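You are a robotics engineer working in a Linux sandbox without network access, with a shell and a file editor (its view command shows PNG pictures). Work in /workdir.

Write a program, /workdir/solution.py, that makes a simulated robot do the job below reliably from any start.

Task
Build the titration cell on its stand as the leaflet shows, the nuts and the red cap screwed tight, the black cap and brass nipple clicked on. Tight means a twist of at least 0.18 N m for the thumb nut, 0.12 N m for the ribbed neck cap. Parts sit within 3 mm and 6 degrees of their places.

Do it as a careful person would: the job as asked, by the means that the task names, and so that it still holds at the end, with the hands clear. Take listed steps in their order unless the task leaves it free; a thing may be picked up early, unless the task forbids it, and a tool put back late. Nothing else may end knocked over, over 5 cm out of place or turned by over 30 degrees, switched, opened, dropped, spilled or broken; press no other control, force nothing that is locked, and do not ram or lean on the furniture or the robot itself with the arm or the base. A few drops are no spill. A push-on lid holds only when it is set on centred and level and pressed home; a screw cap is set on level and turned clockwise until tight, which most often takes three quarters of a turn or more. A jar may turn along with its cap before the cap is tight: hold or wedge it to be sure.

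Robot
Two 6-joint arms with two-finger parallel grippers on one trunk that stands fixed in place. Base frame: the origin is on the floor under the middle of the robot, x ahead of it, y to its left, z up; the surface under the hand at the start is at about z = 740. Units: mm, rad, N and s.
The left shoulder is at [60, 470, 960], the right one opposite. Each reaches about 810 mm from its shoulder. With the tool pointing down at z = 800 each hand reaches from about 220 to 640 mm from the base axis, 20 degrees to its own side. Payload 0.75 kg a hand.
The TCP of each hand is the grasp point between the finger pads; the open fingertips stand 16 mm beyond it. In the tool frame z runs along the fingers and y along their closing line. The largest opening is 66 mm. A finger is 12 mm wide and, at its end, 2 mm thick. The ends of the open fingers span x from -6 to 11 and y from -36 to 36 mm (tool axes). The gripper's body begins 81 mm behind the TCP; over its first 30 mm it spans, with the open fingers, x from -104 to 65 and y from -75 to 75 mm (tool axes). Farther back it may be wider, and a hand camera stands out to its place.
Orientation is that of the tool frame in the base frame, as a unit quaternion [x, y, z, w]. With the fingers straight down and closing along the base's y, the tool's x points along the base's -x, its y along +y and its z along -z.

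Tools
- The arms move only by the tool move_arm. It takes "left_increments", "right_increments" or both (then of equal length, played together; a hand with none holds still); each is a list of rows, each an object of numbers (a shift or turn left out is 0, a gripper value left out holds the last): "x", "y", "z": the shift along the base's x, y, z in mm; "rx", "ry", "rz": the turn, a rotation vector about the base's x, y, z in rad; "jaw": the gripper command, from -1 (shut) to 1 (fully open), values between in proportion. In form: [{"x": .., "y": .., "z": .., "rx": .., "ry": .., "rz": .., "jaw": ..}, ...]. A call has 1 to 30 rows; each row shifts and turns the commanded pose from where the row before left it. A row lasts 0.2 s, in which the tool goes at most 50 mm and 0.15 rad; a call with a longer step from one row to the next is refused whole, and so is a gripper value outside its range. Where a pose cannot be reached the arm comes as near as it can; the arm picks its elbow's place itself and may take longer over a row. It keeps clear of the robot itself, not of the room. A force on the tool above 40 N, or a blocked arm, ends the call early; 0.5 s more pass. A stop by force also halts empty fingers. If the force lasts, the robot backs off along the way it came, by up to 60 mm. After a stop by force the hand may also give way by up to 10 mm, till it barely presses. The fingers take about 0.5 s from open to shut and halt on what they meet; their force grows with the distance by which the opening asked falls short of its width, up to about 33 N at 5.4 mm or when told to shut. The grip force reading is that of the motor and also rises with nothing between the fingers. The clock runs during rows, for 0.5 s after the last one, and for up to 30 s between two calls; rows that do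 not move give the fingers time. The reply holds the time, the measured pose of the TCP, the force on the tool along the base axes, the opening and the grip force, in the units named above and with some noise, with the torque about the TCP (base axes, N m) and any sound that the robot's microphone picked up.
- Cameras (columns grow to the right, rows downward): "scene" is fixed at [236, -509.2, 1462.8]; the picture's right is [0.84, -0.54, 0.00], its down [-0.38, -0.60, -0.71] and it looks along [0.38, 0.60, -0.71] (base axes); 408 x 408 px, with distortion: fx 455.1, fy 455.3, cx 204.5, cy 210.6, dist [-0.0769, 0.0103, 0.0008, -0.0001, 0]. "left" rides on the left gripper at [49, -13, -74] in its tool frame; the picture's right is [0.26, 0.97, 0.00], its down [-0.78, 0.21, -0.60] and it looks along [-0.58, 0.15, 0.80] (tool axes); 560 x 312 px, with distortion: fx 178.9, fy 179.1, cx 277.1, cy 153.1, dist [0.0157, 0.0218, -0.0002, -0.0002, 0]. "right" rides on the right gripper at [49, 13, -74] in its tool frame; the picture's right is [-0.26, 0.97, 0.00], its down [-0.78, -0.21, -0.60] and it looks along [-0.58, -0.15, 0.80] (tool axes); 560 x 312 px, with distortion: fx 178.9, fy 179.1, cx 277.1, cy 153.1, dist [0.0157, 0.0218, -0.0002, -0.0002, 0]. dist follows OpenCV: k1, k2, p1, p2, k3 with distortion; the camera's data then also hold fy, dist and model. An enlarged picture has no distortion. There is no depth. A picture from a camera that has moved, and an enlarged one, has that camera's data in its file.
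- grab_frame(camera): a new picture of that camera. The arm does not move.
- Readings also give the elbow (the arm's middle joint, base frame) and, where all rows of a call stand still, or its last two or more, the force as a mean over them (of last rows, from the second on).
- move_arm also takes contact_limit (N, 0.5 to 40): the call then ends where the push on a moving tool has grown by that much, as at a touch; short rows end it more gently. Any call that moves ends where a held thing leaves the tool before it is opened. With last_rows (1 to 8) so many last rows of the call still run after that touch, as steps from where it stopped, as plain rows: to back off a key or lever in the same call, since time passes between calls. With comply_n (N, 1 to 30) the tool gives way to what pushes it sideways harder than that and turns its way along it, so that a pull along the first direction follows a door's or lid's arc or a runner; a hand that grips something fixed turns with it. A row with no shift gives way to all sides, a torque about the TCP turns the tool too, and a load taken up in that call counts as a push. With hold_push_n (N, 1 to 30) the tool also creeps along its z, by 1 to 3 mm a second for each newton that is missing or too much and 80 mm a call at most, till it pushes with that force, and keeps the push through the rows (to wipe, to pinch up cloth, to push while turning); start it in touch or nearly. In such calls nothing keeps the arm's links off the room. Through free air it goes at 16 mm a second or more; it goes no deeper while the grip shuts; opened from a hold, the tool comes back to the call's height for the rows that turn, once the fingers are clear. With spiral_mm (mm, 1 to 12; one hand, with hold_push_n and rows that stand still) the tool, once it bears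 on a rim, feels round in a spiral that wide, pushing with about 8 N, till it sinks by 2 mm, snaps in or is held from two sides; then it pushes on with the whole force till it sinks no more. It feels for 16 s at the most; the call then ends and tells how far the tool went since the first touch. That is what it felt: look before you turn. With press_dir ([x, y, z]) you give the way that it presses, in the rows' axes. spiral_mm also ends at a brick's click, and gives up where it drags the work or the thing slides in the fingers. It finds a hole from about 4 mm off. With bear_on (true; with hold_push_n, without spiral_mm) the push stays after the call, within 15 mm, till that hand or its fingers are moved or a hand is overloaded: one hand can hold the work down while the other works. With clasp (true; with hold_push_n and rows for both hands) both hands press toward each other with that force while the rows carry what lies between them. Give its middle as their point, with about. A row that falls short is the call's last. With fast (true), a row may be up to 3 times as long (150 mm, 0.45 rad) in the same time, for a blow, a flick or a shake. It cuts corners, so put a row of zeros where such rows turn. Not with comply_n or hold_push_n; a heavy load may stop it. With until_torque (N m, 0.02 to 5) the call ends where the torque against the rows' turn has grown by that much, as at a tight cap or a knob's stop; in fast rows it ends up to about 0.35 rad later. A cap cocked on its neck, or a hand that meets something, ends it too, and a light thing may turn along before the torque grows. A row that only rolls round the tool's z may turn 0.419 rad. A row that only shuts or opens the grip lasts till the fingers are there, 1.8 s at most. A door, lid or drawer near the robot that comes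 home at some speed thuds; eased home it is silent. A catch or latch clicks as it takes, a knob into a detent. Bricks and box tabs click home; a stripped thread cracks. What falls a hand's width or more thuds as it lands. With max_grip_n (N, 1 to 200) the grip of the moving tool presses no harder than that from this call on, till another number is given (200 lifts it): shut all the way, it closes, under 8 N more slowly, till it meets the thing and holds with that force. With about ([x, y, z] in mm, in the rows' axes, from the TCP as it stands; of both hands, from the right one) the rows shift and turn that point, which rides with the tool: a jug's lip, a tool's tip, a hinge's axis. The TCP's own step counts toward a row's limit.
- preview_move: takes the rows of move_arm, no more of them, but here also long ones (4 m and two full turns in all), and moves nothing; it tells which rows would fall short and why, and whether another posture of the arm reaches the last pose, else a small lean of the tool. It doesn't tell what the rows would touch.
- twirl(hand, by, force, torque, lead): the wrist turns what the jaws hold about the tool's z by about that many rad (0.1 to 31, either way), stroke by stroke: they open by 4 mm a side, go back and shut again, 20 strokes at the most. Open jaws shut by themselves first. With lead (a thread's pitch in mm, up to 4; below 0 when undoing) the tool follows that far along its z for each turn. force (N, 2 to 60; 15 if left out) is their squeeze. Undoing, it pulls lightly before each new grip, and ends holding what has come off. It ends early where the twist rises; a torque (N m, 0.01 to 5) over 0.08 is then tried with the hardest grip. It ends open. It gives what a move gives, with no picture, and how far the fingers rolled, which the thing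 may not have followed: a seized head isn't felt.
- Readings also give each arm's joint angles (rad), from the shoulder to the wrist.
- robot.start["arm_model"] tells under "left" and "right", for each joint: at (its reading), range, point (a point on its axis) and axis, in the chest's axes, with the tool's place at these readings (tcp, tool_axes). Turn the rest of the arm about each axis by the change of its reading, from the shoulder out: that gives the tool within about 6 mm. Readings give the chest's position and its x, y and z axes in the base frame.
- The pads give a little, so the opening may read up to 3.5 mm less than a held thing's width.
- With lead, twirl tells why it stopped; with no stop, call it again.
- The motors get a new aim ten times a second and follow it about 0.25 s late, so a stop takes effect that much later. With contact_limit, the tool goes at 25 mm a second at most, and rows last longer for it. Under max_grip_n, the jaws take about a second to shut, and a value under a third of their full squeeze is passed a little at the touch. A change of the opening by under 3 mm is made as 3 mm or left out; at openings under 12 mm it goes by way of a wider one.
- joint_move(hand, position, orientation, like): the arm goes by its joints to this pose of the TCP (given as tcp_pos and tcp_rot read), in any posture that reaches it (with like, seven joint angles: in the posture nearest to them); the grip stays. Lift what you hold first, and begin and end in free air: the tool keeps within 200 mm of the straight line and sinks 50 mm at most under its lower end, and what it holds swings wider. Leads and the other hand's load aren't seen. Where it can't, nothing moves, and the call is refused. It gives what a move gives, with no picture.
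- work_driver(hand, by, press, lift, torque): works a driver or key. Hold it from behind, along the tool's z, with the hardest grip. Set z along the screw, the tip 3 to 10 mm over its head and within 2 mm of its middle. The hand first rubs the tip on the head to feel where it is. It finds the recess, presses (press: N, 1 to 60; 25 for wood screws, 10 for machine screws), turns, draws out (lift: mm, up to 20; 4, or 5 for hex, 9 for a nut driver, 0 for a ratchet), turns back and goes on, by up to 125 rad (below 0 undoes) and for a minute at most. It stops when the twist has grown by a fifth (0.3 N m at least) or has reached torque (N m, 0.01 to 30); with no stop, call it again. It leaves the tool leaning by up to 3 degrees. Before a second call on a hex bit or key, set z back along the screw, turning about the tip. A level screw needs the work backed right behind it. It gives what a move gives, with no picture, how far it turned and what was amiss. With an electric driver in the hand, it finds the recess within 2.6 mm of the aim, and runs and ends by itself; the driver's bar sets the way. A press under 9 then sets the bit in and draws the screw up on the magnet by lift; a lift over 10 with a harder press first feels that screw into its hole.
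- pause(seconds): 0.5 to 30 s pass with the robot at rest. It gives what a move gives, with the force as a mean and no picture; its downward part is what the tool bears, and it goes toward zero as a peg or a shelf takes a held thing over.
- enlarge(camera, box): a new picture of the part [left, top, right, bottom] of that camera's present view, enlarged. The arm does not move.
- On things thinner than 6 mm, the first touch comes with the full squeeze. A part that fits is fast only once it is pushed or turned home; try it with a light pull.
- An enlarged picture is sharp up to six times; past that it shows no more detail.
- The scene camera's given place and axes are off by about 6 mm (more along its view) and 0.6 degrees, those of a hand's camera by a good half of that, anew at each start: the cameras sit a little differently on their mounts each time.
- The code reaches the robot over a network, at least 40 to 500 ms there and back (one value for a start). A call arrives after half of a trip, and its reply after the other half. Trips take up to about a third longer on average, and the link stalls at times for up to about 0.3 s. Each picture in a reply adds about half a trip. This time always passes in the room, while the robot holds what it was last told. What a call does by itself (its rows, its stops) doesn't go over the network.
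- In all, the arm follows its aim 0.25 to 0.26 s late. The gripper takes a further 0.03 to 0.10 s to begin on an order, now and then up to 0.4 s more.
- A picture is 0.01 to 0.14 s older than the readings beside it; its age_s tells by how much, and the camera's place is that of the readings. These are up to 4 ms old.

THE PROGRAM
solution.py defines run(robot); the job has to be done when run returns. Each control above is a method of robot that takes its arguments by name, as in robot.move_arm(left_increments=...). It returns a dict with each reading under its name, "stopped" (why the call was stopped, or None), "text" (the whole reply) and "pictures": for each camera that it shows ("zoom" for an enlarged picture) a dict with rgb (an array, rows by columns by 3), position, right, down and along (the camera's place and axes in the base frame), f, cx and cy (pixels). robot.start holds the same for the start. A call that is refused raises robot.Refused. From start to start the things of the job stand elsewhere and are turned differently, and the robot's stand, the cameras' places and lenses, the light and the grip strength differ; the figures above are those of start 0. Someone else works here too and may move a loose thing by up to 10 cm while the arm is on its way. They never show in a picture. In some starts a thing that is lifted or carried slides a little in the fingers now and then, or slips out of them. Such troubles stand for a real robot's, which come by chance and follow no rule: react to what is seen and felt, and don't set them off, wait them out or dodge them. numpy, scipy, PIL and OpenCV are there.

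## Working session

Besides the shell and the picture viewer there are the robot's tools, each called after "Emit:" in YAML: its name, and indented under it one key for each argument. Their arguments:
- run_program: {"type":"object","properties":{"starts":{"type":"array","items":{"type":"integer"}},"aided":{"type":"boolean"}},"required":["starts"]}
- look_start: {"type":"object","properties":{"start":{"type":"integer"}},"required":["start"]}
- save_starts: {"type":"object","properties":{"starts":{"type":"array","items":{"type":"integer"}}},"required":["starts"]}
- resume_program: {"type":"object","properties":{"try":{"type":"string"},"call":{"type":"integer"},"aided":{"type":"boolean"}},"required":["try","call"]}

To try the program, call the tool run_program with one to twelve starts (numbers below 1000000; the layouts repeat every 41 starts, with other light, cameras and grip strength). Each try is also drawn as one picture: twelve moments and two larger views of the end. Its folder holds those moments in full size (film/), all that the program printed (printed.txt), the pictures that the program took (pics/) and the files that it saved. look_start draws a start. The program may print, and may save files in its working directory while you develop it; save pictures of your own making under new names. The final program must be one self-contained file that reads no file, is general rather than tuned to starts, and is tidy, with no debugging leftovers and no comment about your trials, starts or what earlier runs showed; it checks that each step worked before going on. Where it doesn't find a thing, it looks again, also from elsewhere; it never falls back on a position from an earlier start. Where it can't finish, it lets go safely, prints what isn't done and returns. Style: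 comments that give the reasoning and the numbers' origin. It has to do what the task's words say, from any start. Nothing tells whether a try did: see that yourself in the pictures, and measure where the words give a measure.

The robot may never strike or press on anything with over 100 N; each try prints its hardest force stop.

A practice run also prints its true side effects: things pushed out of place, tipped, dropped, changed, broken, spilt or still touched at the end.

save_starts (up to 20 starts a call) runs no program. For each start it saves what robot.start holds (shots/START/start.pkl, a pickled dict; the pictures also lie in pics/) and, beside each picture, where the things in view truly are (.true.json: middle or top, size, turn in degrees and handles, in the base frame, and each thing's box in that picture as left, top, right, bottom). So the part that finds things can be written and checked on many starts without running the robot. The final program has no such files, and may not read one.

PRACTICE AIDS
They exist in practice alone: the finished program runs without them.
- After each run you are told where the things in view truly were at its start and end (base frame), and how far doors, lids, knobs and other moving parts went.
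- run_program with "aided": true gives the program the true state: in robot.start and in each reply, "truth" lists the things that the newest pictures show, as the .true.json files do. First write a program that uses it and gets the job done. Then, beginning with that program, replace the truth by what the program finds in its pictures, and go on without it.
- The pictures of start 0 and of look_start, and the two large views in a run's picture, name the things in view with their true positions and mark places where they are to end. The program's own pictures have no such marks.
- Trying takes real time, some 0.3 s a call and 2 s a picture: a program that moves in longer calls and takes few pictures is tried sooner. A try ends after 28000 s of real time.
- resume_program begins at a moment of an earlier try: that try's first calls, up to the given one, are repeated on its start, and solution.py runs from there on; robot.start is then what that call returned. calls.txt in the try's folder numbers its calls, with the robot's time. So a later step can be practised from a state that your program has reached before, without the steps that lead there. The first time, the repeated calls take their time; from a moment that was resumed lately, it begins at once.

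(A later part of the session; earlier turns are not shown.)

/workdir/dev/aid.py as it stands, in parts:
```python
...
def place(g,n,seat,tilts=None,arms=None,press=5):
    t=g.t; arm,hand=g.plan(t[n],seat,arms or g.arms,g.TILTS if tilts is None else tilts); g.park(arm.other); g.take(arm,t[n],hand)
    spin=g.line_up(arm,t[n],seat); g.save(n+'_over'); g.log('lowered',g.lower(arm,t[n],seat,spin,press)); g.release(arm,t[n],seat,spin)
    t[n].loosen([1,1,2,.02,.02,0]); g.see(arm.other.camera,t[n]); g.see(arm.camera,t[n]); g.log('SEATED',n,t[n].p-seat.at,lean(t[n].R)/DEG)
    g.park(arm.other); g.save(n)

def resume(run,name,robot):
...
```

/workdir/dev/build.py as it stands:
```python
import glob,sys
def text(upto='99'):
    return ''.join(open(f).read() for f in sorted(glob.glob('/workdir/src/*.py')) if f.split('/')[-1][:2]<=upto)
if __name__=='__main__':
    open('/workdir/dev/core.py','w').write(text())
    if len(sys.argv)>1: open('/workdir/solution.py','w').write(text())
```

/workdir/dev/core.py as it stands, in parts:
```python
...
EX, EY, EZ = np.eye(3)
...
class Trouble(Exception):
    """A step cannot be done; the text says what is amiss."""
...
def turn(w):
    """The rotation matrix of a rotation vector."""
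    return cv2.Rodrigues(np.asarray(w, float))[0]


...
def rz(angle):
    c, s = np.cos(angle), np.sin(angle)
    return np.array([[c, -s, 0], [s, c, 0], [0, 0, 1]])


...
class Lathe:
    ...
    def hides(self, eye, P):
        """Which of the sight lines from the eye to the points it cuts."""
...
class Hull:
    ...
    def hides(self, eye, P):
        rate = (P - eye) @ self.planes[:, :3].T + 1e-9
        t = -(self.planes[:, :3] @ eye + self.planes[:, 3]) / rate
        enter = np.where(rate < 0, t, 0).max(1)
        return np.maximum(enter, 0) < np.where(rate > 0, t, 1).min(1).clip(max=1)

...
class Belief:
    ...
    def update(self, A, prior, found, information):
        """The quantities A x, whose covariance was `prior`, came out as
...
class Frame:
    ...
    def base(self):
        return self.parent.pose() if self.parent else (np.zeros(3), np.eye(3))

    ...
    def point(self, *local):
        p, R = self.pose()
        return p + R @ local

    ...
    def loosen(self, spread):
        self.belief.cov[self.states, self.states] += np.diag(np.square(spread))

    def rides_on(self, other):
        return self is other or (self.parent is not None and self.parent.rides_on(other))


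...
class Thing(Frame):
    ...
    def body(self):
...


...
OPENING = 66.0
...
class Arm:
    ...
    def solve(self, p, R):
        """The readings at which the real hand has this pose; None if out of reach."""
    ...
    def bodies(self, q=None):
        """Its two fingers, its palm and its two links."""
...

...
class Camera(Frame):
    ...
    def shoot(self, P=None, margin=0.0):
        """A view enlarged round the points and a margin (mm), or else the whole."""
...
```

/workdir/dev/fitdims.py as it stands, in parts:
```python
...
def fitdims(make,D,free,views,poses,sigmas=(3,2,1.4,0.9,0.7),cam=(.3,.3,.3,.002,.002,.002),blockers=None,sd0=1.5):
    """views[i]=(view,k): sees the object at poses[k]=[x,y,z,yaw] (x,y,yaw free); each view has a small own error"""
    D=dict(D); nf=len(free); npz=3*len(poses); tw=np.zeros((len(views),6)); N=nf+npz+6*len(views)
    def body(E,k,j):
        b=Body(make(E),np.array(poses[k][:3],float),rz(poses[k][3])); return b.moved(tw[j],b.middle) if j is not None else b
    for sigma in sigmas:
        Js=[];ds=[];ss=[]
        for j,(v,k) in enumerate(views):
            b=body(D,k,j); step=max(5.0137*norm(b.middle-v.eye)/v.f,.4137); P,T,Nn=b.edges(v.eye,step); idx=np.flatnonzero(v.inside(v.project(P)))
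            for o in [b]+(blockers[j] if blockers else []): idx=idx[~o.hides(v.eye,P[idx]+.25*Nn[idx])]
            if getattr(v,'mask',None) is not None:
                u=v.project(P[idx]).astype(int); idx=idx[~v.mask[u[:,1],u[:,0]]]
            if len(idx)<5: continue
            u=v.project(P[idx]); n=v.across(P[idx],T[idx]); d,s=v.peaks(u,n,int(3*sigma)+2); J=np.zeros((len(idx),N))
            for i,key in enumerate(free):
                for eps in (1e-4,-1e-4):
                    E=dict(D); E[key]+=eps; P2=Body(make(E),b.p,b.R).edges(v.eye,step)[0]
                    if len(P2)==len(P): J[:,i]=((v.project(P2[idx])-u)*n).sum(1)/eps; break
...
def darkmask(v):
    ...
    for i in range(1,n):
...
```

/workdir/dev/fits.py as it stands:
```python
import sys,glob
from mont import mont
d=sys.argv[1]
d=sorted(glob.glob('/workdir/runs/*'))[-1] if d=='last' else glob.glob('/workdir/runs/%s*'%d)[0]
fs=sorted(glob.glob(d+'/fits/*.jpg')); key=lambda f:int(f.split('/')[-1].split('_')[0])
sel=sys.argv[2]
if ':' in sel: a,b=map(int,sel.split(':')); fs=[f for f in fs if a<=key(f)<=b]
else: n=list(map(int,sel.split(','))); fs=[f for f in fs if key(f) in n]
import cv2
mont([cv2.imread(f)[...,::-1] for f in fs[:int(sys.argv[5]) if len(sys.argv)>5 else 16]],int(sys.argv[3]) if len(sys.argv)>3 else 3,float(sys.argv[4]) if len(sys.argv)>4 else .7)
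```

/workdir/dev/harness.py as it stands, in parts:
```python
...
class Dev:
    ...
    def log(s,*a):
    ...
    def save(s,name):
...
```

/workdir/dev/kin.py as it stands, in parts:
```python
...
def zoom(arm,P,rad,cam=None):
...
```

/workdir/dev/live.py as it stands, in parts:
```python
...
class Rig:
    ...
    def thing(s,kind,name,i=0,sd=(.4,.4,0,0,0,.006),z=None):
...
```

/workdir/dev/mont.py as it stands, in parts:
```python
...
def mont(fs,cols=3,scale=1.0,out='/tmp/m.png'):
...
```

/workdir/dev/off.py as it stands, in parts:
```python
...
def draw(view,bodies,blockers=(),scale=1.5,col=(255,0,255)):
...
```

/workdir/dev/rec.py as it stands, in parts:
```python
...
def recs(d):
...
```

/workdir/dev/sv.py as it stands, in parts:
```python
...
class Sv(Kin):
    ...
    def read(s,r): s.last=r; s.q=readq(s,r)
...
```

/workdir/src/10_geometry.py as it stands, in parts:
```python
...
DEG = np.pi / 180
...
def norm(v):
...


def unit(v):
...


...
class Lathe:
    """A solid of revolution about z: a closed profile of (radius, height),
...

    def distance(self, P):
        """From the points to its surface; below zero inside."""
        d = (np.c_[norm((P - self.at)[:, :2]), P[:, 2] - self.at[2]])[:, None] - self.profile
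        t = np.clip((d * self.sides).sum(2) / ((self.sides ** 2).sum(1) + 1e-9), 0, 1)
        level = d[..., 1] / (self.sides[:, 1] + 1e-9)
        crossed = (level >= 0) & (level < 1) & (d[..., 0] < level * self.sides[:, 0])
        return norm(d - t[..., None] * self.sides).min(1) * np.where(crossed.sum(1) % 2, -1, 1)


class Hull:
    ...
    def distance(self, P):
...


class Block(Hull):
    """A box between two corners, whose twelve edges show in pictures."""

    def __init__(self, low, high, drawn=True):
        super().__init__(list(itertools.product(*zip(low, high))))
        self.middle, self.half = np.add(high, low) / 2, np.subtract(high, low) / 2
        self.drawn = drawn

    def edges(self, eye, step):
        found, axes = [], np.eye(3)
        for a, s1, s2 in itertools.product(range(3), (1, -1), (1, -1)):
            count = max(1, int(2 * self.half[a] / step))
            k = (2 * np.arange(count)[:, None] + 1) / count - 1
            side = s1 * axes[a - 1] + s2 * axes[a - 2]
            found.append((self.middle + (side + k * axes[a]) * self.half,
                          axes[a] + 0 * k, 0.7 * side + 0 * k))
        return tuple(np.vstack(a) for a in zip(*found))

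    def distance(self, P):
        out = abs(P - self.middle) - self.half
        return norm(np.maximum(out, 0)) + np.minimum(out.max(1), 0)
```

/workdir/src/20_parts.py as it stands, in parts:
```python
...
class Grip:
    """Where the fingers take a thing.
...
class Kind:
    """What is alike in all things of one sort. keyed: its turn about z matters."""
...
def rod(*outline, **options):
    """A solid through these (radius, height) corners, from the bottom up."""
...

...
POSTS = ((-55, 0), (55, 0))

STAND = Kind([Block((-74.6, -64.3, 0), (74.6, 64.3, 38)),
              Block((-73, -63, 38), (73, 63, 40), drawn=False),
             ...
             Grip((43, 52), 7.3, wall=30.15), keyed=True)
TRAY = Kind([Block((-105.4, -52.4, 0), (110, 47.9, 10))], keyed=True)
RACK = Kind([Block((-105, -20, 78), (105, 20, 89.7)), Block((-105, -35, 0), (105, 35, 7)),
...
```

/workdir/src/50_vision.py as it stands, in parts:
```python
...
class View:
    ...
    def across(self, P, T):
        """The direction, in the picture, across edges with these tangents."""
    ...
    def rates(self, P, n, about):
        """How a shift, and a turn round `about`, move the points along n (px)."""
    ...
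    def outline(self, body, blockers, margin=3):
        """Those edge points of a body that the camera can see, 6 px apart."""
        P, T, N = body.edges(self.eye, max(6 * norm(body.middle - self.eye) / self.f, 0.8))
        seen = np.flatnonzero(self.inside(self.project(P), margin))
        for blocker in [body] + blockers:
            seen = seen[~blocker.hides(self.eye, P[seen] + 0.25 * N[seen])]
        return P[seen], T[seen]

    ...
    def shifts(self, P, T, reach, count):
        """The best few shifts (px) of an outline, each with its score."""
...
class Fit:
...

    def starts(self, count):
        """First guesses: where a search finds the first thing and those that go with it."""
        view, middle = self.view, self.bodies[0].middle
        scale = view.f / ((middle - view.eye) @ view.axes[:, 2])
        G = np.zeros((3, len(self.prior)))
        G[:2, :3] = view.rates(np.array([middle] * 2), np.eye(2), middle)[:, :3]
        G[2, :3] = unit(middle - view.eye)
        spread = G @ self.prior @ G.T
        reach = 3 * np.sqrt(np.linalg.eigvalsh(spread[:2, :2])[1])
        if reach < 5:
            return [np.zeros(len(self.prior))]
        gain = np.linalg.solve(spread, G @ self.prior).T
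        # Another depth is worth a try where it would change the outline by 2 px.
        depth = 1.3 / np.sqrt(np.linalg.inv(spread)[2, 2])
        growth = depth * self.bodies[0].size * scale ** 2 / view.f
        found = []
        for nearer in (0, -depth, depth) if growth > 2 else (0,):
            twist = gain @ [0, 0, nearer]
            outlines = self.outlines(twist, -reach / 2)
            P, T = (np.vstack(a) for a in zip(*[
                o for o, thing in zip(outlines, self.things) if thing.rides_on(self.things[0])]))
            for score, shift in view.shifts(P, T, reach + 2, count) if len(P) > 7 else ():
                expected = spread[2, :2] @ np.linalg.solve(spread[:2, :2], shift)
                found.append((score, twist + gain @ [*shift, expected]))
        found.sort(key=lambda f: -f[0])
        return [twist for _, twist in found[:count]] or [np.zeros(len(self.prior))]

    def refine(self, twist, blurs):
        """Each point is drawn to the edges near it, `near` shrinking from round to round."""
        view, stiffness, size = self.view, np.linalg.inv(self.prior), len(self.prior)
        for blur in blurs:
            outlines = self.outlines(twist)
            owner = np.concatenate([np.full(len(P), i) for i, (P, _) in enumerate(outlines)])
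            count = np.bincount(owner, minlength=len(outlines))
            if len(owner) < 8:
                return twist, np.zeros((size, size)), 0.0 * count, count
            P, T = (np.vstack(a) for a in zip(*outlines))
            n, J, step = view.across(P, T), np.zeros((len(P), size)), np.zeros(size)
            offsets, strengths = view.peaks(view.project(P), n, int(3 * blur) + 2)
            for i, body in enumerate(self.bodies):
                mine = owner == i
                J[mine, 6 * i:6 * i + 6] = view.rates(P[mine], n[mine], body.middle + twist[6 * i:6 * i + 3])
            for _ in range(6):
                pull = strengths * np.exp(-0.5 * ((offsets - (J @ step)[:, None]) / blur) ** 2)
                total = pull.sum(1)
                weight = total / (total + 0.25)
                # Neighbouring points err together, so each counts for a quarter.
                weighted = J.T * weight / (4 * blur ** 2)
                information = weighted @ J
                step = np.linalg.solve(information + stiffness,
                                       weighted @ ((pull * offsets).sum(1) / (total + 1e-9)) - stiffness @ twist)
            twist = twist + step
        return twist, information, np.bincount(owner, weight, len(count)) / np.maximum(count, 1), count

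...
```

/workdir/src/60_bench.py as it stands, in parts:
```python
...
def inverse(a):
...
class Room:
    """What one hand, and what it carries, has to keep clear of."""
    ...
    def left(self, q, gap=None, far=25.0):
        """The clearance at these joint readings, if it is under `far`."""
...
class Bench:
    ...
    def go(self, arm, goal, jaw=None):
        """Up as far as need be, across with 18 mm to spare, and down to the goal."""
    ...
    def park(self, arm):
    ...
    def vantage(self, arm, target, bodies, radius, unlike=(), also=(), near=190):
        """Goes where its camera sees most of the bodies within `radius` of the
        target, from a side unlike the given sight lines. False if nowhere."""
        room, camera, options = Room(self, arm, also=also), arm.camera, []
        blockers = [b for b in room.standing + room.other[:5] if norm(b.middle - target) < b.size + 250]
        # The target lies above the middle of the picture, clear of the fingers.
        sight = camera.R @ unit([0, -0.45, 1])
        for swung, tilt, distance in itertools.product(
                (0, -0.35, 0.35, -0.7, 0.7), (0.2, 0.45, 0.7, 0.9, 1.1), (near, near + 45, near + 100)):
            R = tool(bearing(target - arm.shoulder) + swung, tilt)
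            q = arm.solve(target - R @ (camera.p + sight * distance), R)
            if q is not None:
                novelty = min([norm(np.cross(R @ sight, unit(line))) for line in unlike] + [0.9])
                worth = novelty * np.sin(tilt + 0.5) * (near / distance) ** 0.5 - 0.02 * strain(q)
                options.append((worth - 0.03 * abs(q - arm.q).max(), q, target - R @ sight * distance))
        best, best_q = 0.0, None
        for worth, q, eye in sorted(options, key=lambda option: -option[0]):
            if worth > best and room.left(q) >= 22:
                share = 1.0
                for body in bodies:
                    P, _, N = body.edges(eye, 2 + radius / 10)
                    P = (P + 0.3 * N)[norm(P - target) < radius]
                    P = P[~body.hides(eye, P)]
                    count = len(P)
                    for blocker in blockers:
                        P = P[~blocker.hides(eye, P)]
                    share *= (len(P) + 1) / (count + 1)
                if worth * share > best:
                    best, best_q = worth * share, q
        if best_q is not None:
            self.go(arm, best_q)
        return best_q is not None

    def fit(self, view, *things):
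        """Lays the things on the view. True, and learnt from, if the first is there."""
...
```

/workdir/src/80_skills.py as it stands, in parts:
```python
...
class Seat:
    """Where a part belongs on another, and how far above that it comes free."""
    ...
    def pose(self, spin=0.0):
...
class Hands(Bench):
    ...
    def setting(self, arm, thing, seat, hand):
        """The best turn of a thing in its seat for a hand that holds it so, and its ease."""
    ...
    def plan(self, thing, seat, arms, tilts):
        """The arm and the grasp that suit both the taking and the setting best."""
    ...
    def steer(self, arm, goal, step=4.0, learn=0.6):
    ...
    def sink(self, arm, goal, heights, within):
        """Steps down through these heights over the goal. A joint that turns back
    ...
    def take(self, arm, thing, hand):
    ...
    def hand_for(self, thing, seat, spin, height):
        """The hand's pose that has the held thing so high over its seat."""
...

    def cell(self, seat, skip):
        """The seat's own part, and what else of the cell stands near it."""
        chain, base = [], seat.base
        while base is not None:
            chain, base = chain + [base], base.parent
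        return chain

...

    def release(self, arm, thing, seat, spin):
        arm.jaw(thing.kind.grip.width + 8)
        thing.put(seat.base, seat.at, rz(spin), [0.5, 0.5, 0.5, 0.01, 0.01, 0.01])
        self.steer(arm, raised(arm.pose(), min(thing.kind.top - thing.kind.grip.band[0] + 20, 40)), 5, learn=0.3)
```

```bash
cd /workdir; cat runs/023_start0/log.txt | cut -c1-110 | grep -v "SAVED"; python3 dev/fits.py last 136:200 4 .55 24
```

```text
132 plan cup 10.99 left 28.00
136.1 left cup 0.59 [418] d [ 0.5 -0.3 -0.1] [-0.   0.1 -0. ] 0.09s
138.2 left cup 0.63 [407] d [-0.1  0.1 -0.1] [0.  0.1 0. ] 0.03s
139    sink 12.0 [-0.5 -1.5  1.2] [-6.   3.6  1.1]
140    sink 7.0 [ 0.  -0.7  1. ] [ 1.  -1.1  1.7]
141    sink 3.0 [-0.1 -0.   0.2] [1.3 0.4 1.4]
143 grasped cup 2.90 3.50 [-0.7  0.9 -1.9] [-4.4  2.8  0.7]
144 lifted 2.90 [ 3.2 -1.3 -2.6]
148.3 right stand 0.61 [228] d [-1.7 -1.7  0.4] [ 0.   0.  -0.6] 0.14s
148.4 right cup 0.59 [243] d [ 0.6 -0.2  0.4] [ 0.7 -0.8 -0.2] 0.10s
149.5 left stand 0.61 [311] d [1.4 1.5 0.2] [ 0.1 -0.   0.3] 0.14s
149.6 left cup 0.57 [394] d [ 0.4 -0.7 -0. ] [ 0.2 -0.2  0.1] 0.04s
150    sink 10.0 [-1.  -1.5 -0.8] [ 0.4 -0.1  1. ]
151    sink 6.5 [-1.  -0.2  0.1] [ 0.7 -0.5  1.4]
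152    sink 3.5 [-0.2 -0.  -0.4] [-0.6 -0.1  1.1]
153    lower 13.0 13.2 [ 0.4 -0.1  0.2] [-0.1 -0.2  1.2]
154    lower 10.8 10.7 [ 0.5  0.2 -0.1] [ 0.1 -0.2  1. ]
155    lower 8.5 8.5 [-0.8 -0.4  0.1] [ 0.7 -0.5  0.7]
156    lower 6.3 6.8 [0.1 0.1 0.5] [-0.2 -0.6  1. ]
157    lower 4.1 4.2 [-0.2 -0.6  0.2] [-2.1  3.1 -1.3]
158    lower 1.9 2.0 [ 0.  -0.1  0.2] [0.  0.1 1.7]
159    lower -0.3 0.3 [ 0.2 -0.3  0.7] [ 0.  -0.1  1.1]
160    lower -2.5 0.3 [ 0.3 -0.6  2.8] [-2.1  0.7  5.7]
161    lower -4.7 0.1 [ 0.2 -1.2  4.9] [-2.9  4.1  8.2]
161 lowered 0.05
164.7 right cup 0.64 [262] d [ 0.4  0.2 -0.3] [-0.9  0.6 -0. ] 0.10s
165.8 left cup 0.64 [359] d [ 0.  -0.9 -0. ] [ 0.4 -0.1 -0. ] 0.10s
165 SEATED cup [ 0.8 -0.2 -0.2] 0.80
166 plan gasket 6.64 left 0.00
169.9 left gasket 0.77 [185] d [ 0.7  0.4 -0.2] [ 0. -0. -0.] 0.07s
171.10 left gasket 0.77 [187] d [ 0.2 -0.1 -0.1] [ 0. -0.  0.] 0.02s
172    sink 12.0 [ 1.2  0.5 -0.6] [-3.4  2.8  1.6]
173    sink 7.0 [-0.2 -1.4 -0.4] [-0.4 -0.9  1.2]
174    sink 3.0 [ 0.2 -0.1  0.1] [-0.5  0.   1.5]
176 grasped gasket 6.20 7.20 [-0.7  0.2 -0.3] [-3.5  1.8  2. ]
177 lifted 6.10 [-0.6  0.  -2.7]
181.11 right cup 0.66 0.67 [193  70] d [0.5 0.8 0.1] [-0.1 -0.1  0.4] 0.16s
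181.12 right gasket 0.72 [221] d [1.1 0.2 1.1] [-0.6  0.8  0. ] 0.07s
182.13 left cup 0.57 0.62 [ 97 214] d [ 0.1 -0.2 -0.1] [ 0.   0.  -0.1] 0.06s
182.14 left gasket 0.76 [157] d [ 0.7  0.  -0.5] [ 0.1 -0.   0.1] 0.03s
183    sink 10.0 [ 0.7 -0.1 -0.1] [ 3.8 -6.2 -0.1]
184    sink 6.5 [0.9 0.2 1. ] [-0.6  1.5  0.7]
185    sink 3.5 [ 0.  -0.3  0.3] [ 1.6 -1.9  1.7]
186    lower 7.3 7.1 [-0.2 -0.1 -0.2] [ 0.8 -1.8  1.4]
187    lower 4.9 6.1 [0.3 0.4 1.2] [ 2.6 -0.9 10.7]
187 lowered 6.09
190.15 right gasket 0.40 [433] d [-0.5  0.8  5.3] [ 0.7 -0.2 -0. ] 0.13s
191.16 left gasket 0.58 [183] d [ 0.5  1.  -0.5] [-0.1 -0.  -0. ] 0.09s
191 SEATED gasket [-1.7 -0.3  4.9] 0.69
```

View /tmp/m.png

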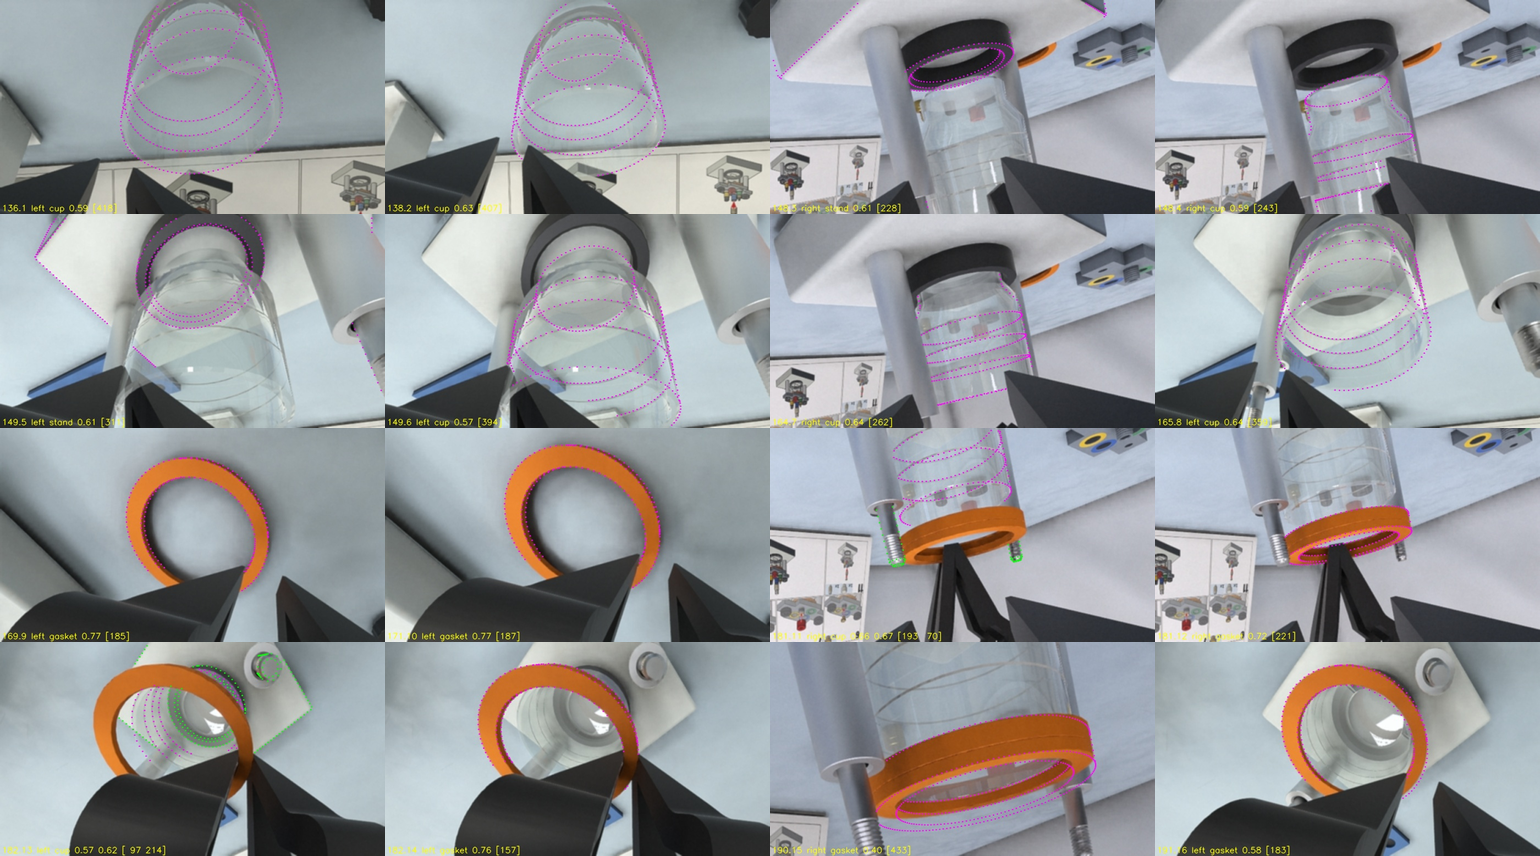

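```bash
cd /workdir; ls runs/023_start0/pics | tr '\n' ' '; python3 - <<'E'
import sys,glob; sys.path.insert(0,'/workdir/dev')
from mont import mont
from rec import *
arms,cams,T,V=recs('/workdir/runs/018_start0')
fs=sorted(glob.glob('/workdir/runs/023_start0/pics/*zoom.png'))
ims=[cv2.imread(fs[i])[...,::-1] for i in (2,-2,-4,-1)]+[V['stand'][i].image.astype(np.uint8) for i in (1,3)]
mont(ims,2,1.4)
E
```

```text
167_zoom.json 167_zoom.png 169_zoom.json 169_zoom.png 180_zoom.json 180_zoom.png 181_zoom.json 181_zoom.png 197_zoom.json 197_zoom.png 198_zoom.json 198_zoom.png 203_zoom.json 203_zoom.png 205_zoom.json 205_zoom.png 216_zoom.json 216_zoom.png 217_zoom.json 217_zoom.png 226_zoom.json 226_zoom.png 227_zoom.json 227_zoom.png 
```

View /tmp/m.png

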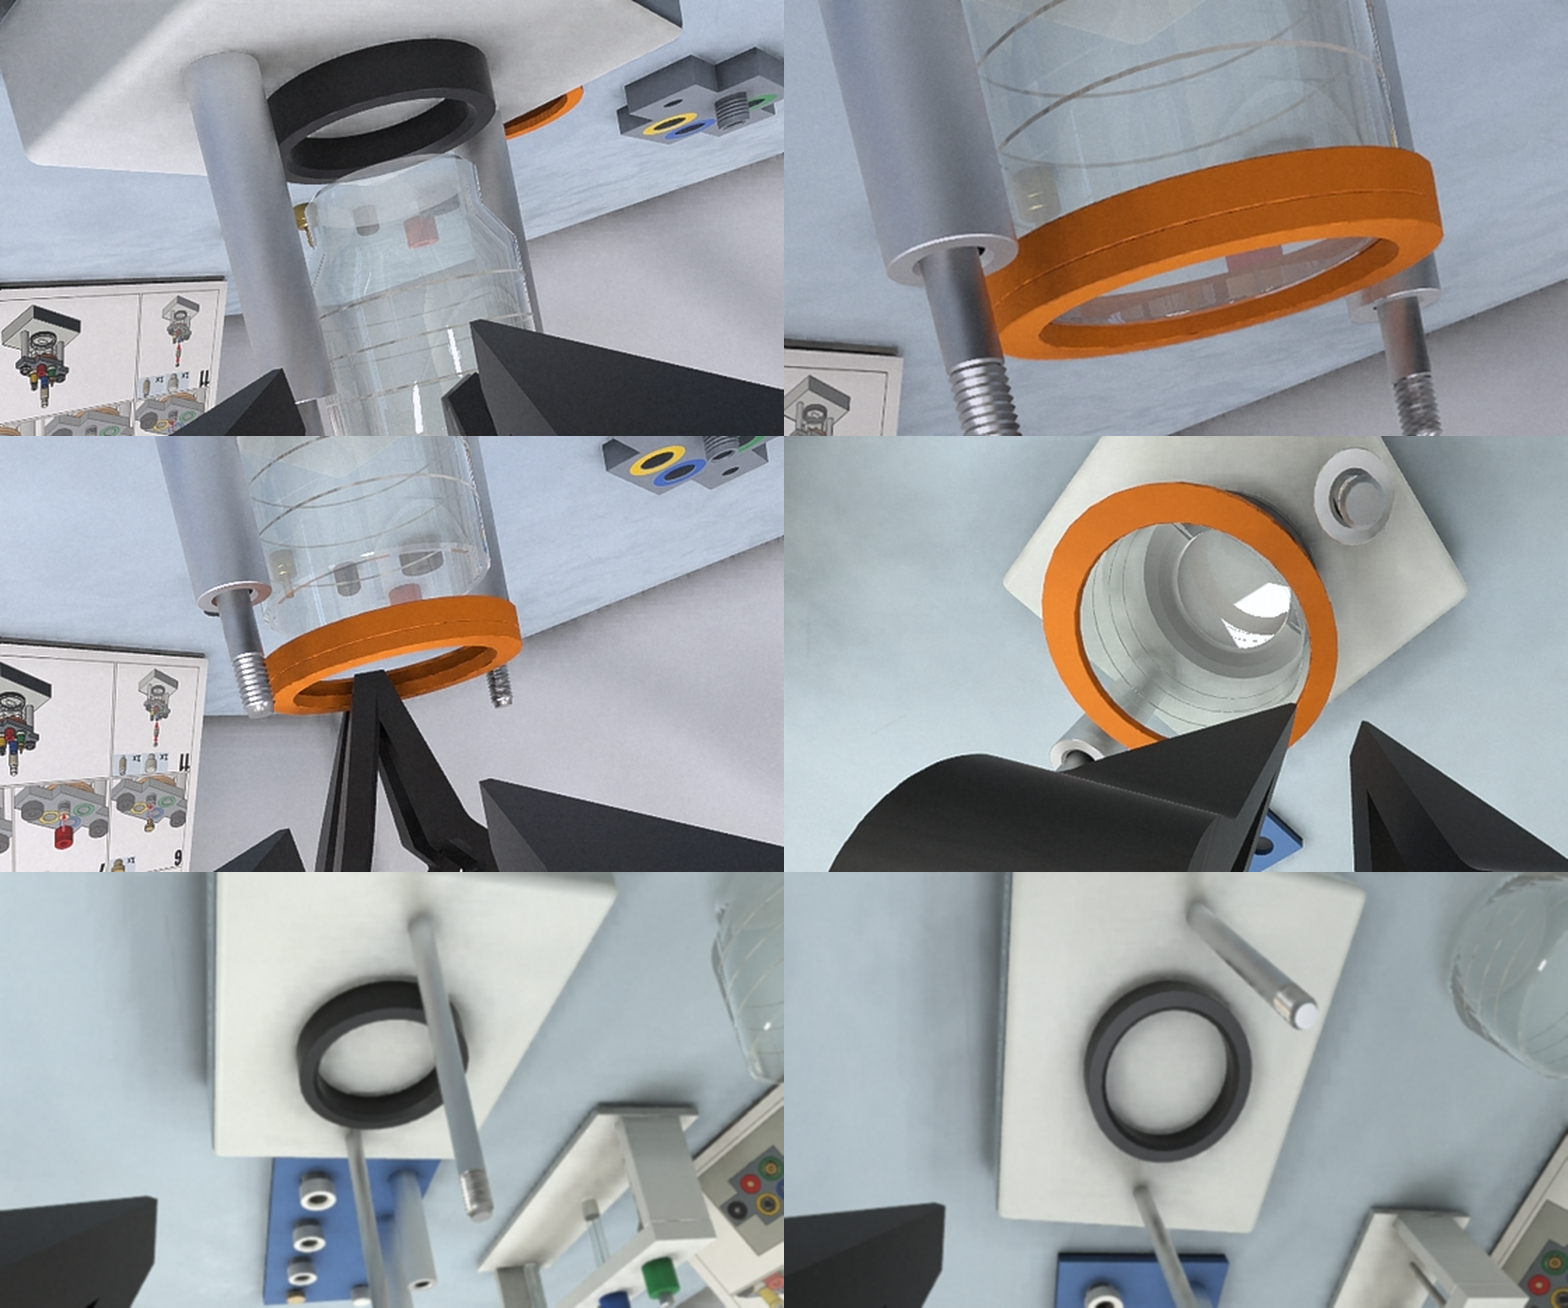

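```bash
cd /workdir; python3 - <<'E'
s=open('src/10_geometry.py').read()
a=s.index('class Block(Hull)'); b=s.index('    def distance(self, P):\n        out =')
s=s[:a]+'''class Block(Hull):
    """A box between two corners. Rounded edges show only as its outline."""

    def __init__(self, low, high, drawn=True, rounding=0.0):
        self.middle, self.half = np.add(high, low) / 2, np.subtract(high, low) / 2
        self.drawn, self.rounding = drawn, rounding
        signs = np.array(list(itertools.product((1, -1), repeat=3)))
        super().__init__(np.vstack([self.middle + signs * (self.half - rounding * (1 - axis))
                                    for axis in np.eye(3)[:3 if rounding else 1]]))

    def edges(self, eye, step):
        found, axes, inner = [(np.zeros((0, 3)),) * 3], np.eye(3), self.half - self.rounding
        for a, s1, s2 in itertools.product(range(3), (1, -1), (1, -1)):
            count = max(1, int(2 * inner[a] / step))
            k = (2 * np.arange(count)[:, None] + 1) / count - 1
            side = s1 * axes[a - 1] + s2 * axes[a - 2]
            at, normal = self.middle + side * inner, 0.7 * side
            if self.rounding:
                normal = unit(np.cross(axes[a], at - eye))
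                normal *= np.sign(normal @ side)
            if (normal * side >= 0).all():
                found.append((at + self.rounding * normal + k * axes[a] * inner, axes[a] + 0 * k, normal + 0 * k))
        return tuple(np.vstack(a) for a in zip(*found))

'''+s[b:]
open('src/10_geometry.py','w').write(s)
s=open('src/50_vision.py').read()
a=s.index('    def starts(self'); b=s.index('    def refine(self')
s=s[:a]+'''    def starts(self, count):
        """First guesses: where a search finds the first thing and those that go with it."""
        view, middle, size = self.view, self.bodies[0].middle, len(self.prior)
        together = [i for i, thing in enumerate(self.things) if thing.rides_on(self.things[0])]
        P, T = (np.vstack(a) for a in zip(*[self.outlines(np.zeros(size), -100)[i] for i in together]))
        if len(P) < 8:
            return [np.zeros(size)]
        # What is uncertain splits into shifts of the outline, which are searched
        # all at once, and changes of its shape, which are tried one by one.
        G = np.pad(view.rates(np.array([P.mean(0)] * 2), np.eye(2), middle), ((0, 0), (0, size - 6)))
        spread = G @ self.prior @ G.T
        gain = np.linalg.solve(spread, G @ self.prior).T
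        reach = 3 * np.sqrt(np.linalg.eigvalsh(spread)[1])
        values, vectors = np.linalg.eigh(self.prior - gain @ G @ self.prior)
        root = vectors * np.sqrt(np.maximum(values, 0))
        _, change, modes = np.linalg.svd(view.rates(P, view.across(P, T), middle) @ root[:6] / len(P) ** 0.5, False)
        levels = [np.linspace(-1, 1, 2 * n + 1) * 2.4 * n / (n + 0.5) for n in np.minimum(
            (change[:3] / 2.2).astype(int), (5, 2, 1))]
        found = []
        for level in itertools.product(*levels):
            twist = root @ modes[:3].T @ level
            if norm(level) < 2.7:
                outlines = self.outlines(twist, -reach / 2)
                P, T = (np.vstack(a) for a in zip(*[outlines[i] for i in together]))
                for score, shift in view.shifts(P, T, reach + 2, count) if len(P) > 7 else ():
                    found.append((score, twist + gain @ shift))
        found.sort(key=lambda f: -f[0])
        return [twist for _, twist in found[:count]] or [np.zeros(size)]

'''+s[b:]
s=s.replace("P, T = (np.vstack(a) for a in zip(*[self.outlines(np.zeros(size), -100)[i] for i in together]))","outlines = self.outlines(np.zeros(size), -100)\n        P, T = (np.vstack(a) for a in zip(*[outlines[i] for i in together]))")
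open('src/50_vision.py','w').write(s)
E
cat > /tmp/a.py <<'E'
import sys; sys.path.insert(0,'/workdir/dev')
from rec import *
arms,cams,T,V=recs('/workdir/runs/018_start0')
def make(D): return [Block((-D['a'],-D['b'],0),(D['a'],D['b'],D['h']),rounding=D['r']),Lathe([(D['ri'],D['h']),(D['ro'],D['h']),(D['ro'],D['H']),(D['rc'],D['H']),(D['ri'],D['zc'])])]+[rod((D['p'],D['h']),(D['p'],D['z']),(D['pt'],D['T']),at=(s*D['x'],0,0)) for s in (1,-1)]
D=dict(a=75,b=65,h=40,r=3,ri=26.5,ro=33.8,H=52,rc=28.4,zc=49,p=3.95,z=145,pt=2.6,T=147,x=55)
for v in V['stand']: v.mask=darkmask(v)
poses=[[466,80,740,-92*DEG]]
D,B=fitdims(make,D,[k for k in D if k not in 'x'],[(v,0) for v in V['stand']],poses); print(poses)
mont([draw(V['stand'][i],[B[i]],scale=1.3) for i in (1,2,5,6)],2)
E
python3 /tmp/a.py
```

```text
support 0.72 rms 0.33 a=75.16(0.08) b=64.97(0.08) h=41.03(0.28) r=6.45(0.42) ri=26.55(0.04) ro=33.84(0.04) H=51.72(0.13) rc=28.46(0.05) zc=49.78(0.15) p=3.95(0.02) z=144.48(0.17) pt=2.83(0.07) T=146.71(0.15)
[[np.float64(466.1006600915957), np.float64(79.97664570163336), 740, np.float64(-1.6117445885466741)]]
```

View /tmp/m.png

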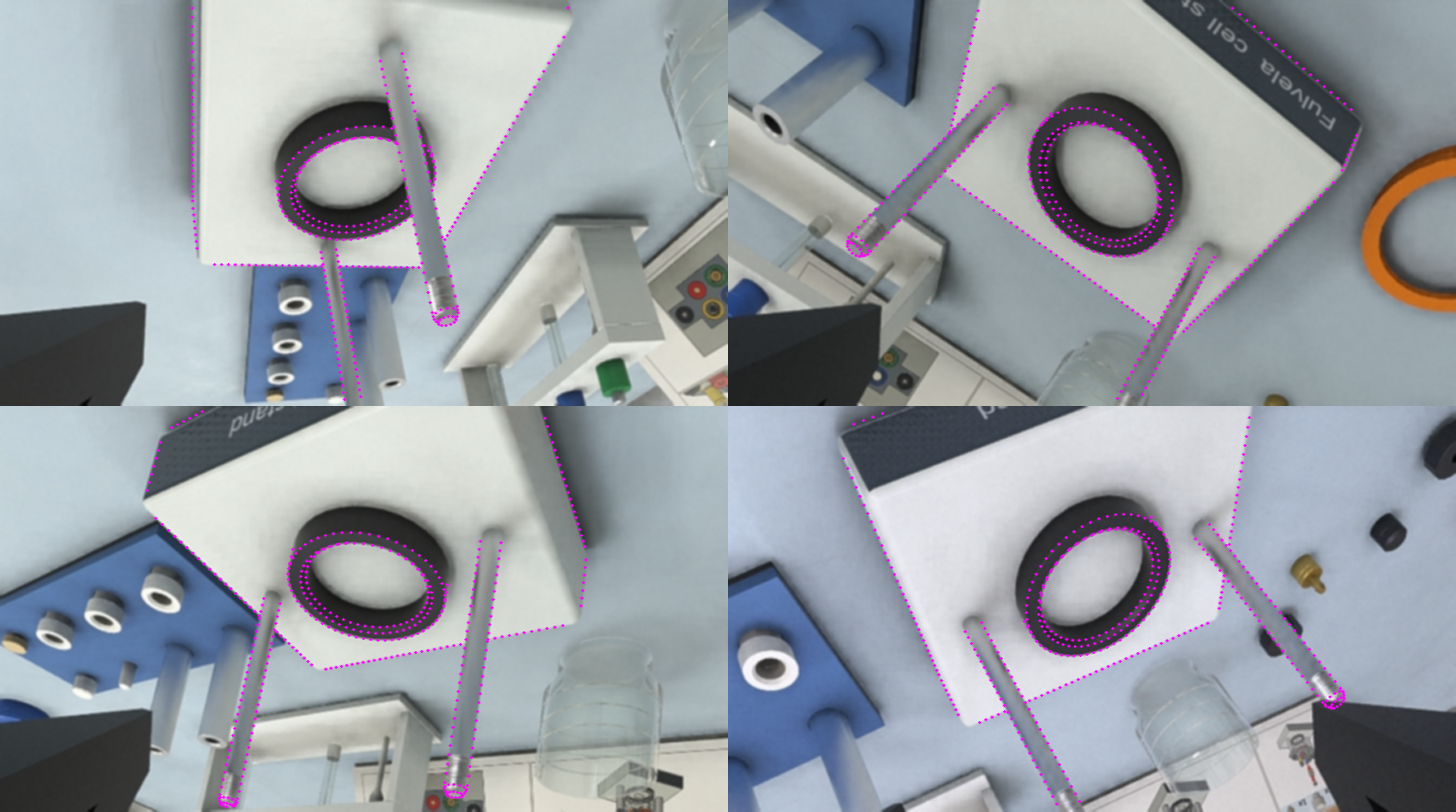

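```bash
cd /workdir; python3 - <<'E'
s=open('src/50_vision.py').read()
s=s.replace('''        for blocker in [body] + blockers:
            seen = seen[~blocker.hides(self.eye, P[seen] + 0.25 * N[seen])]''','''        # Tested a hair off the surface, and toward the eye where one solid meets another.
        test = P + 0.05 * N + 0.8 * unit(self.eye - P)
        for blocker in [body] + blockers:
            seen = seen[~blocker.hides(self.eye, test[seen])]''')
open('src/50_vision.py','w').write(s)
s=open('dev/fitdims.py').read()
s=s.replace("P[idx]+.25*Nn[idx]","P[idx]+.05*Nn[idx]+.8*unit(v.eye-P[idx])")
open('dev/fitdims.py','w').write(s)
E
sed -i 's/^mont.*//' /tmp/a.py; cat >> /tmp/a.py <<'E'
D.update(h=40,r=3.5); D,B=fitdims(make,D,[k for k in D if k not in ('x','h')],[(v,0) for v in V['stand']],poses); print(poses)
E
python3 /tmp/a.py
```

```text
support 0.72 rms 0.32 a=74.87(0.08) b=64.70(0.07) h=40.24(0.14) r=3.92(0.22) ri=26.52(0.04) ro=33.80(0.03) H=52.09(0.13) rc=28.44(0.05) zc=50.13(0.14) p=3.94(0.02) z=144.67(0.17) pt=2.82(0.07) T=146.95(0.15)
[[np.float64(465.9566200661972), np.float64(80.04084723143959), 740, np.float64(-1.610894575505192)]]
support 0.72 rms 0.32 a=74.90(0.07) b=64.73(0.07) r=3.84(0.21) ri=26.54(0.04) ro=33.81(0.03) H=51.92(0.07) rc=28.45(0.05) zc=49.95(0.10) p=3.94(0.02) z=144.52(0.15) pt=2.82(0.07) T=146.82(0.13)
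[[np.float64(466.0083372566029), np.float64(80.03947751469231), 740, np.float64(-1.6109814426569677)]]
```

```bash
cd /workdir; tail -2 runs/023_start0/calls.txt; grep SAVED runs/023_start0/log.txt; python3 - <<'E'
s=open('src/20_parts.py').read()
a=s.index('STAND = Kind('); b=s.index('TRAY = Kind(')
s=s[:a]+'''STAND = Kind([Block((-74.9, -64.8, 0), (74.9, 64.8, 40), rounding=3.8),
              Lathe([(26.53, 40), (33.8, 40), (33.8, 52), (28.45, 52), (26.53, 50)])]
             + [rod((3.95, 40), (3.95, 144.7), (2.8, 147), at=(*at, 0)) for at in POSTS],
             Grip((43, 52), 7.3, wall=30.15), keyed=True)
'''+s[b:]
open('src/20_parts.py','w').write(s)
s=open('src/60_bench.py').read()
s=s.replace("worth = novelty * np.sin(tilt + 0.5) *","worth = novelty * np.sin(1.2 * tilt + 0.6) *")
s=s.replace("room, camera, options = Room(self, arm, also=also), arm.camera, []","room, camera, options = Room(self, arm, also=also), arm.camera, []\n        jaw = None if room.cargo else OPENING")
s=s.replace("room.left(q) >= 22","room.left(q, jaw) >= 22").replace("self.go(arm, best_q)","self.go(arm, best_q, jaw)")
s=s.replace("P = (P + 0.3 * N)[norm(P - target) < radius]","P = (P + 0.05 * N + 0.8 * unit(eye - P))[norm(P - target) < radius]")
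open('src/60_bench.py','w').write(s)
s=open('src/80_skills.py').read()
a=s.index('    def cell('); b=s.index('    def release(')
s=s[:a]+'''    def measure(self, arm, thing, seat, spread):
        """Fits the seat's parts and the held thing in both hands' cameras."""
        chain = [seat.base]
        while chain[-1].parent is not None:
            chain.append(chain[-1].parent)
        chain[-1].loosen([0.4, 0.4, 0, 0, 0, 0.004])
        thing.loosen(spread)
        around = np.array([thing.point(0, 0, thing.kind.foot - 8), thing.point(0, 0, min(thing.kind.top, 20))])
        seen = False
        for camera in (arm.other.camera, arm.camera):
            view = camera.shoot(around, thing.kind.radius + 20)
            self.fit(view, *chain)
            seen |= self.fit(view, thing)
        return seen

    def line_up(self, arm, thing, seat):
        """Holds the thing just over its seat, measured from two sides. Returns its turn."""
        spin = self.setting(arm, thing, seat, inverse((thing.p, thing.R)))[1]
        self.park(arm.other)
        self.go(arm, arm.solve(*self.hand_for(thing, seat, spin, seat.entry + 16)))
        mouth = seat.pose()[0] + (seat.entry + thing.kind.foot + 8) * EZ
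        seated = arm.bodies(arm.solve(*self.hand_for(thing, seat, spin, 0)))
        self.vantage(arm.other, mouth, [thing.body(), seat.base.body()], thing.kind.radius + 22,
                     [mouth - arm.camera.pose()[0]], seated)
        self.measure(arm, thing, seat, [2.5, 0.1, 3.5, 0.005, 0.03, 0.005])
        return spin

    def lower(self, arm, thing, seat, spin, aside, press):
        """Feels its way down. Returns how high over its seat the thing stays."""
        def goal(height):
            p, R = self.hand_for(thing, seat, spin, height)
            return p + aside, R

        self.sink(arm, goal(seat.entry), (10, 6.5, 3.5), 2.0)
        free, height = arm.force[2], seat.entry + 3.5
        above = thing.pose()[0][2] - seat.pose()[0][2]
        while True:
            careful = above > seat.entry - 6 or above < 7
            height = min(height, above) - 2.0 if careful else max(above - 16, 4)
            miss = self.steer(arm, goal(height), learn=0)
            above = thing.pose()[0][2] - seat.pose()[0][2]
            self.log("   lower %.1f %.1f" % (height, above), miss, arm.force)
            limit = 4.0 if above > seat.entry - 2.5 else press
            if arm.force[2] - free > limit or height < above - 2 - limit or above < -4:
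                return above

    def insert(self, arm, thing, seat, spin, press=5.0):
        """Lowers the thing into its seat; where it lands on the rim, it rises, is
        measured anew and is tried a little to another side."""
        for attempt in range(10):
            # Each try is a golden angle on, and farther out, as seeds lie in a sunflower.
            aside = rz(2.4 * attempt)[:, 0] * 0.6 * max(attempt - 1, 0) ** 0.5
            above = self.lower(arm, thing, seat, spin, aside, press)
            if above < seat.entry - 2.5:
                return above
            self.steer(arm, self.hand_for(thing, seat, spin, seat.entry + 13), learn=0.3)
            self.measure(arm, thing, seat, [0.5, 0.1, 1, 0.02, 0.02, 0.005])
        raise Trouble("the %s does not go into its place" % thing.name)

'''+s[b:]
open('src/80_skills.py','w').write(s)
s=open('dev/aid.py').read()
s=s.replace("g.lower(arm,t[n],seat,spin,press)","g.insert(arm,t[n],seat,spin,press)").replace("t[n].loosen([1,1,2,.02,.02,0])","t[n].loosen([1,1,2,.04,.04,0])")
open('dev/aid.py','w').write(s)
E
cat > solution.py <<'E'
import sys; sys.path.insert(0,'/workdir/dev')
from aid import *
def run(robot):
    g=resume('023','cup',robot); t=g.t; S=t['stand']; L=g.left; bar=t['bar']
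    for h in (6,12,18,24,30,36):
        seat=Seat(t['cup'],(0,0,3+h),72-h)
        try: arm,hand=g.plan(bar,seat,g.arms,g.TILTS)
        except Trouble: continue
        if g.setting(arm,bar,seat,hand)[0]>0: break
    g.log('drop',h); g.park(arm.other); g.take(arm,bar,hand); spin=g.line_up(arm,bar,seat); g.insert(arm,bar,seat,spin); g.release(arm,bar,seat,spin); g.things.remove(bar)
    arm.camera.shoot(t['cup'].body().corners); g.park(arm.other); g.save('bar')
    place(g,'gasket',Seat(t['cup'],(0,0,74.6),6),g.TILTS[:3])
    place(g,'head',Seat(S,(0,0,119.6),27.4),g.TILTS[:4])
E
python3 dev/build.py
```

```text
191 333.6 s enlarge
192 338.2 s move_arm
149 SAVED cup_over call 149
166 SAVED cup call 166
182 SAVED gasket_over call 182
192 SAVED gasket call 192
```

Emit:
resume_program:
  try: "runs/023_start0"
  call: 166

```text
start 0: the program ran to its end; ended at 513 s after 154 calls; force stops 0; side effects: none; picture: runs/024_start0/film.png
truly, at the start (base frame, mm): cell stand middle [466.0, 80.0, 813.0], turned -92.0 degrees; cell cup middle [625.0, 138.0, 777.0], turned -81.0 degrees; cell gasket middle [417.0, 219.0, 745.0], turned -93.0 degrees; cell head middle [359.0, 355.0, 754.0], turned -86.0 degrees; spacer middle [514.0, -58.0, 784.0], turned -90.0 degrees; spacer middle [514.0, -113.0, 784.0], turned -90.0 degrees; small stir bar middle [514.0, -168.0, 756.0], turned -90.0 degrees; joint sleeve middle [459.0, -58.0, 754.0], turned -90.0 degrees; joint sleeve middle [459.0, -113.0, 754.0], turned -90.0 degrees; joint sleeve middle [459.0, -168.0, 754.0], turned -90.0 degrees; septum plug middle [459.0, -223.0, 751.0], turned -90.0 degrees; generator electrode middle [653.0, -80.0, 806.0], turned -90.0 degrees; indicator electrode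 middle [653.0, -180.0, 810.0], turned -90.0 degrees; gas inlet middle [653.0, -30.0, 807.0], turned -90.0 degrees; bead tube middle [653.0, -130.0, 848.0], turned -90.0 degrees; vent stopper middle [514.0, -223.0, 754.0], turned -90.0 degrees
truly, at the end (base frame, mm): cell stand middle [379.0, 56.0, 813.0], turned -87.0 degrees; cell cup middle [380.0, 55.0, 817.0], turned -110.0 degrees; cell gasket middle [379.0, 54.0, 854.0], turned -110.0 degrees; cell head middle [379.0, 56.0, 874.0], turned -87.0 degrees; spacer middle [376.0, 111.0, 820.0], turned -59.0 degrees; spacer middle [382.0, 1.0, 820.0], turned -74.0 degrees; joint sleeve middle [458.0, -58.0, 754.0], turned -90.0 degrees; joint sleeve middle [458.0, -113.0, 754.0], turned -90.0 degrees; joint sleeve middle [458.0, -168.0, 754.0], turned -90.0 degrees; septum plug middle [458.0, -223.0, 751.0], turned -90.0 degrees; generator electrode middle [653.0, -80.0, 806.0], turned -90.0 degrees; indicator electrode middle [653.0, -180.0, 810.0], turned -90.0 degrees; gas inlet middle [653.0, -30.0, 807.0], turned -90.0 degrees; bead tube middle [653.0, -130.0, 848.0], turned -90.0 degrees; vent stopper middle [513.0, -223.0, 754.0], turned -90.0 degrees; thumb nut middle [617.0, 226.0, 748.0], turned -121.0 degrees
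```

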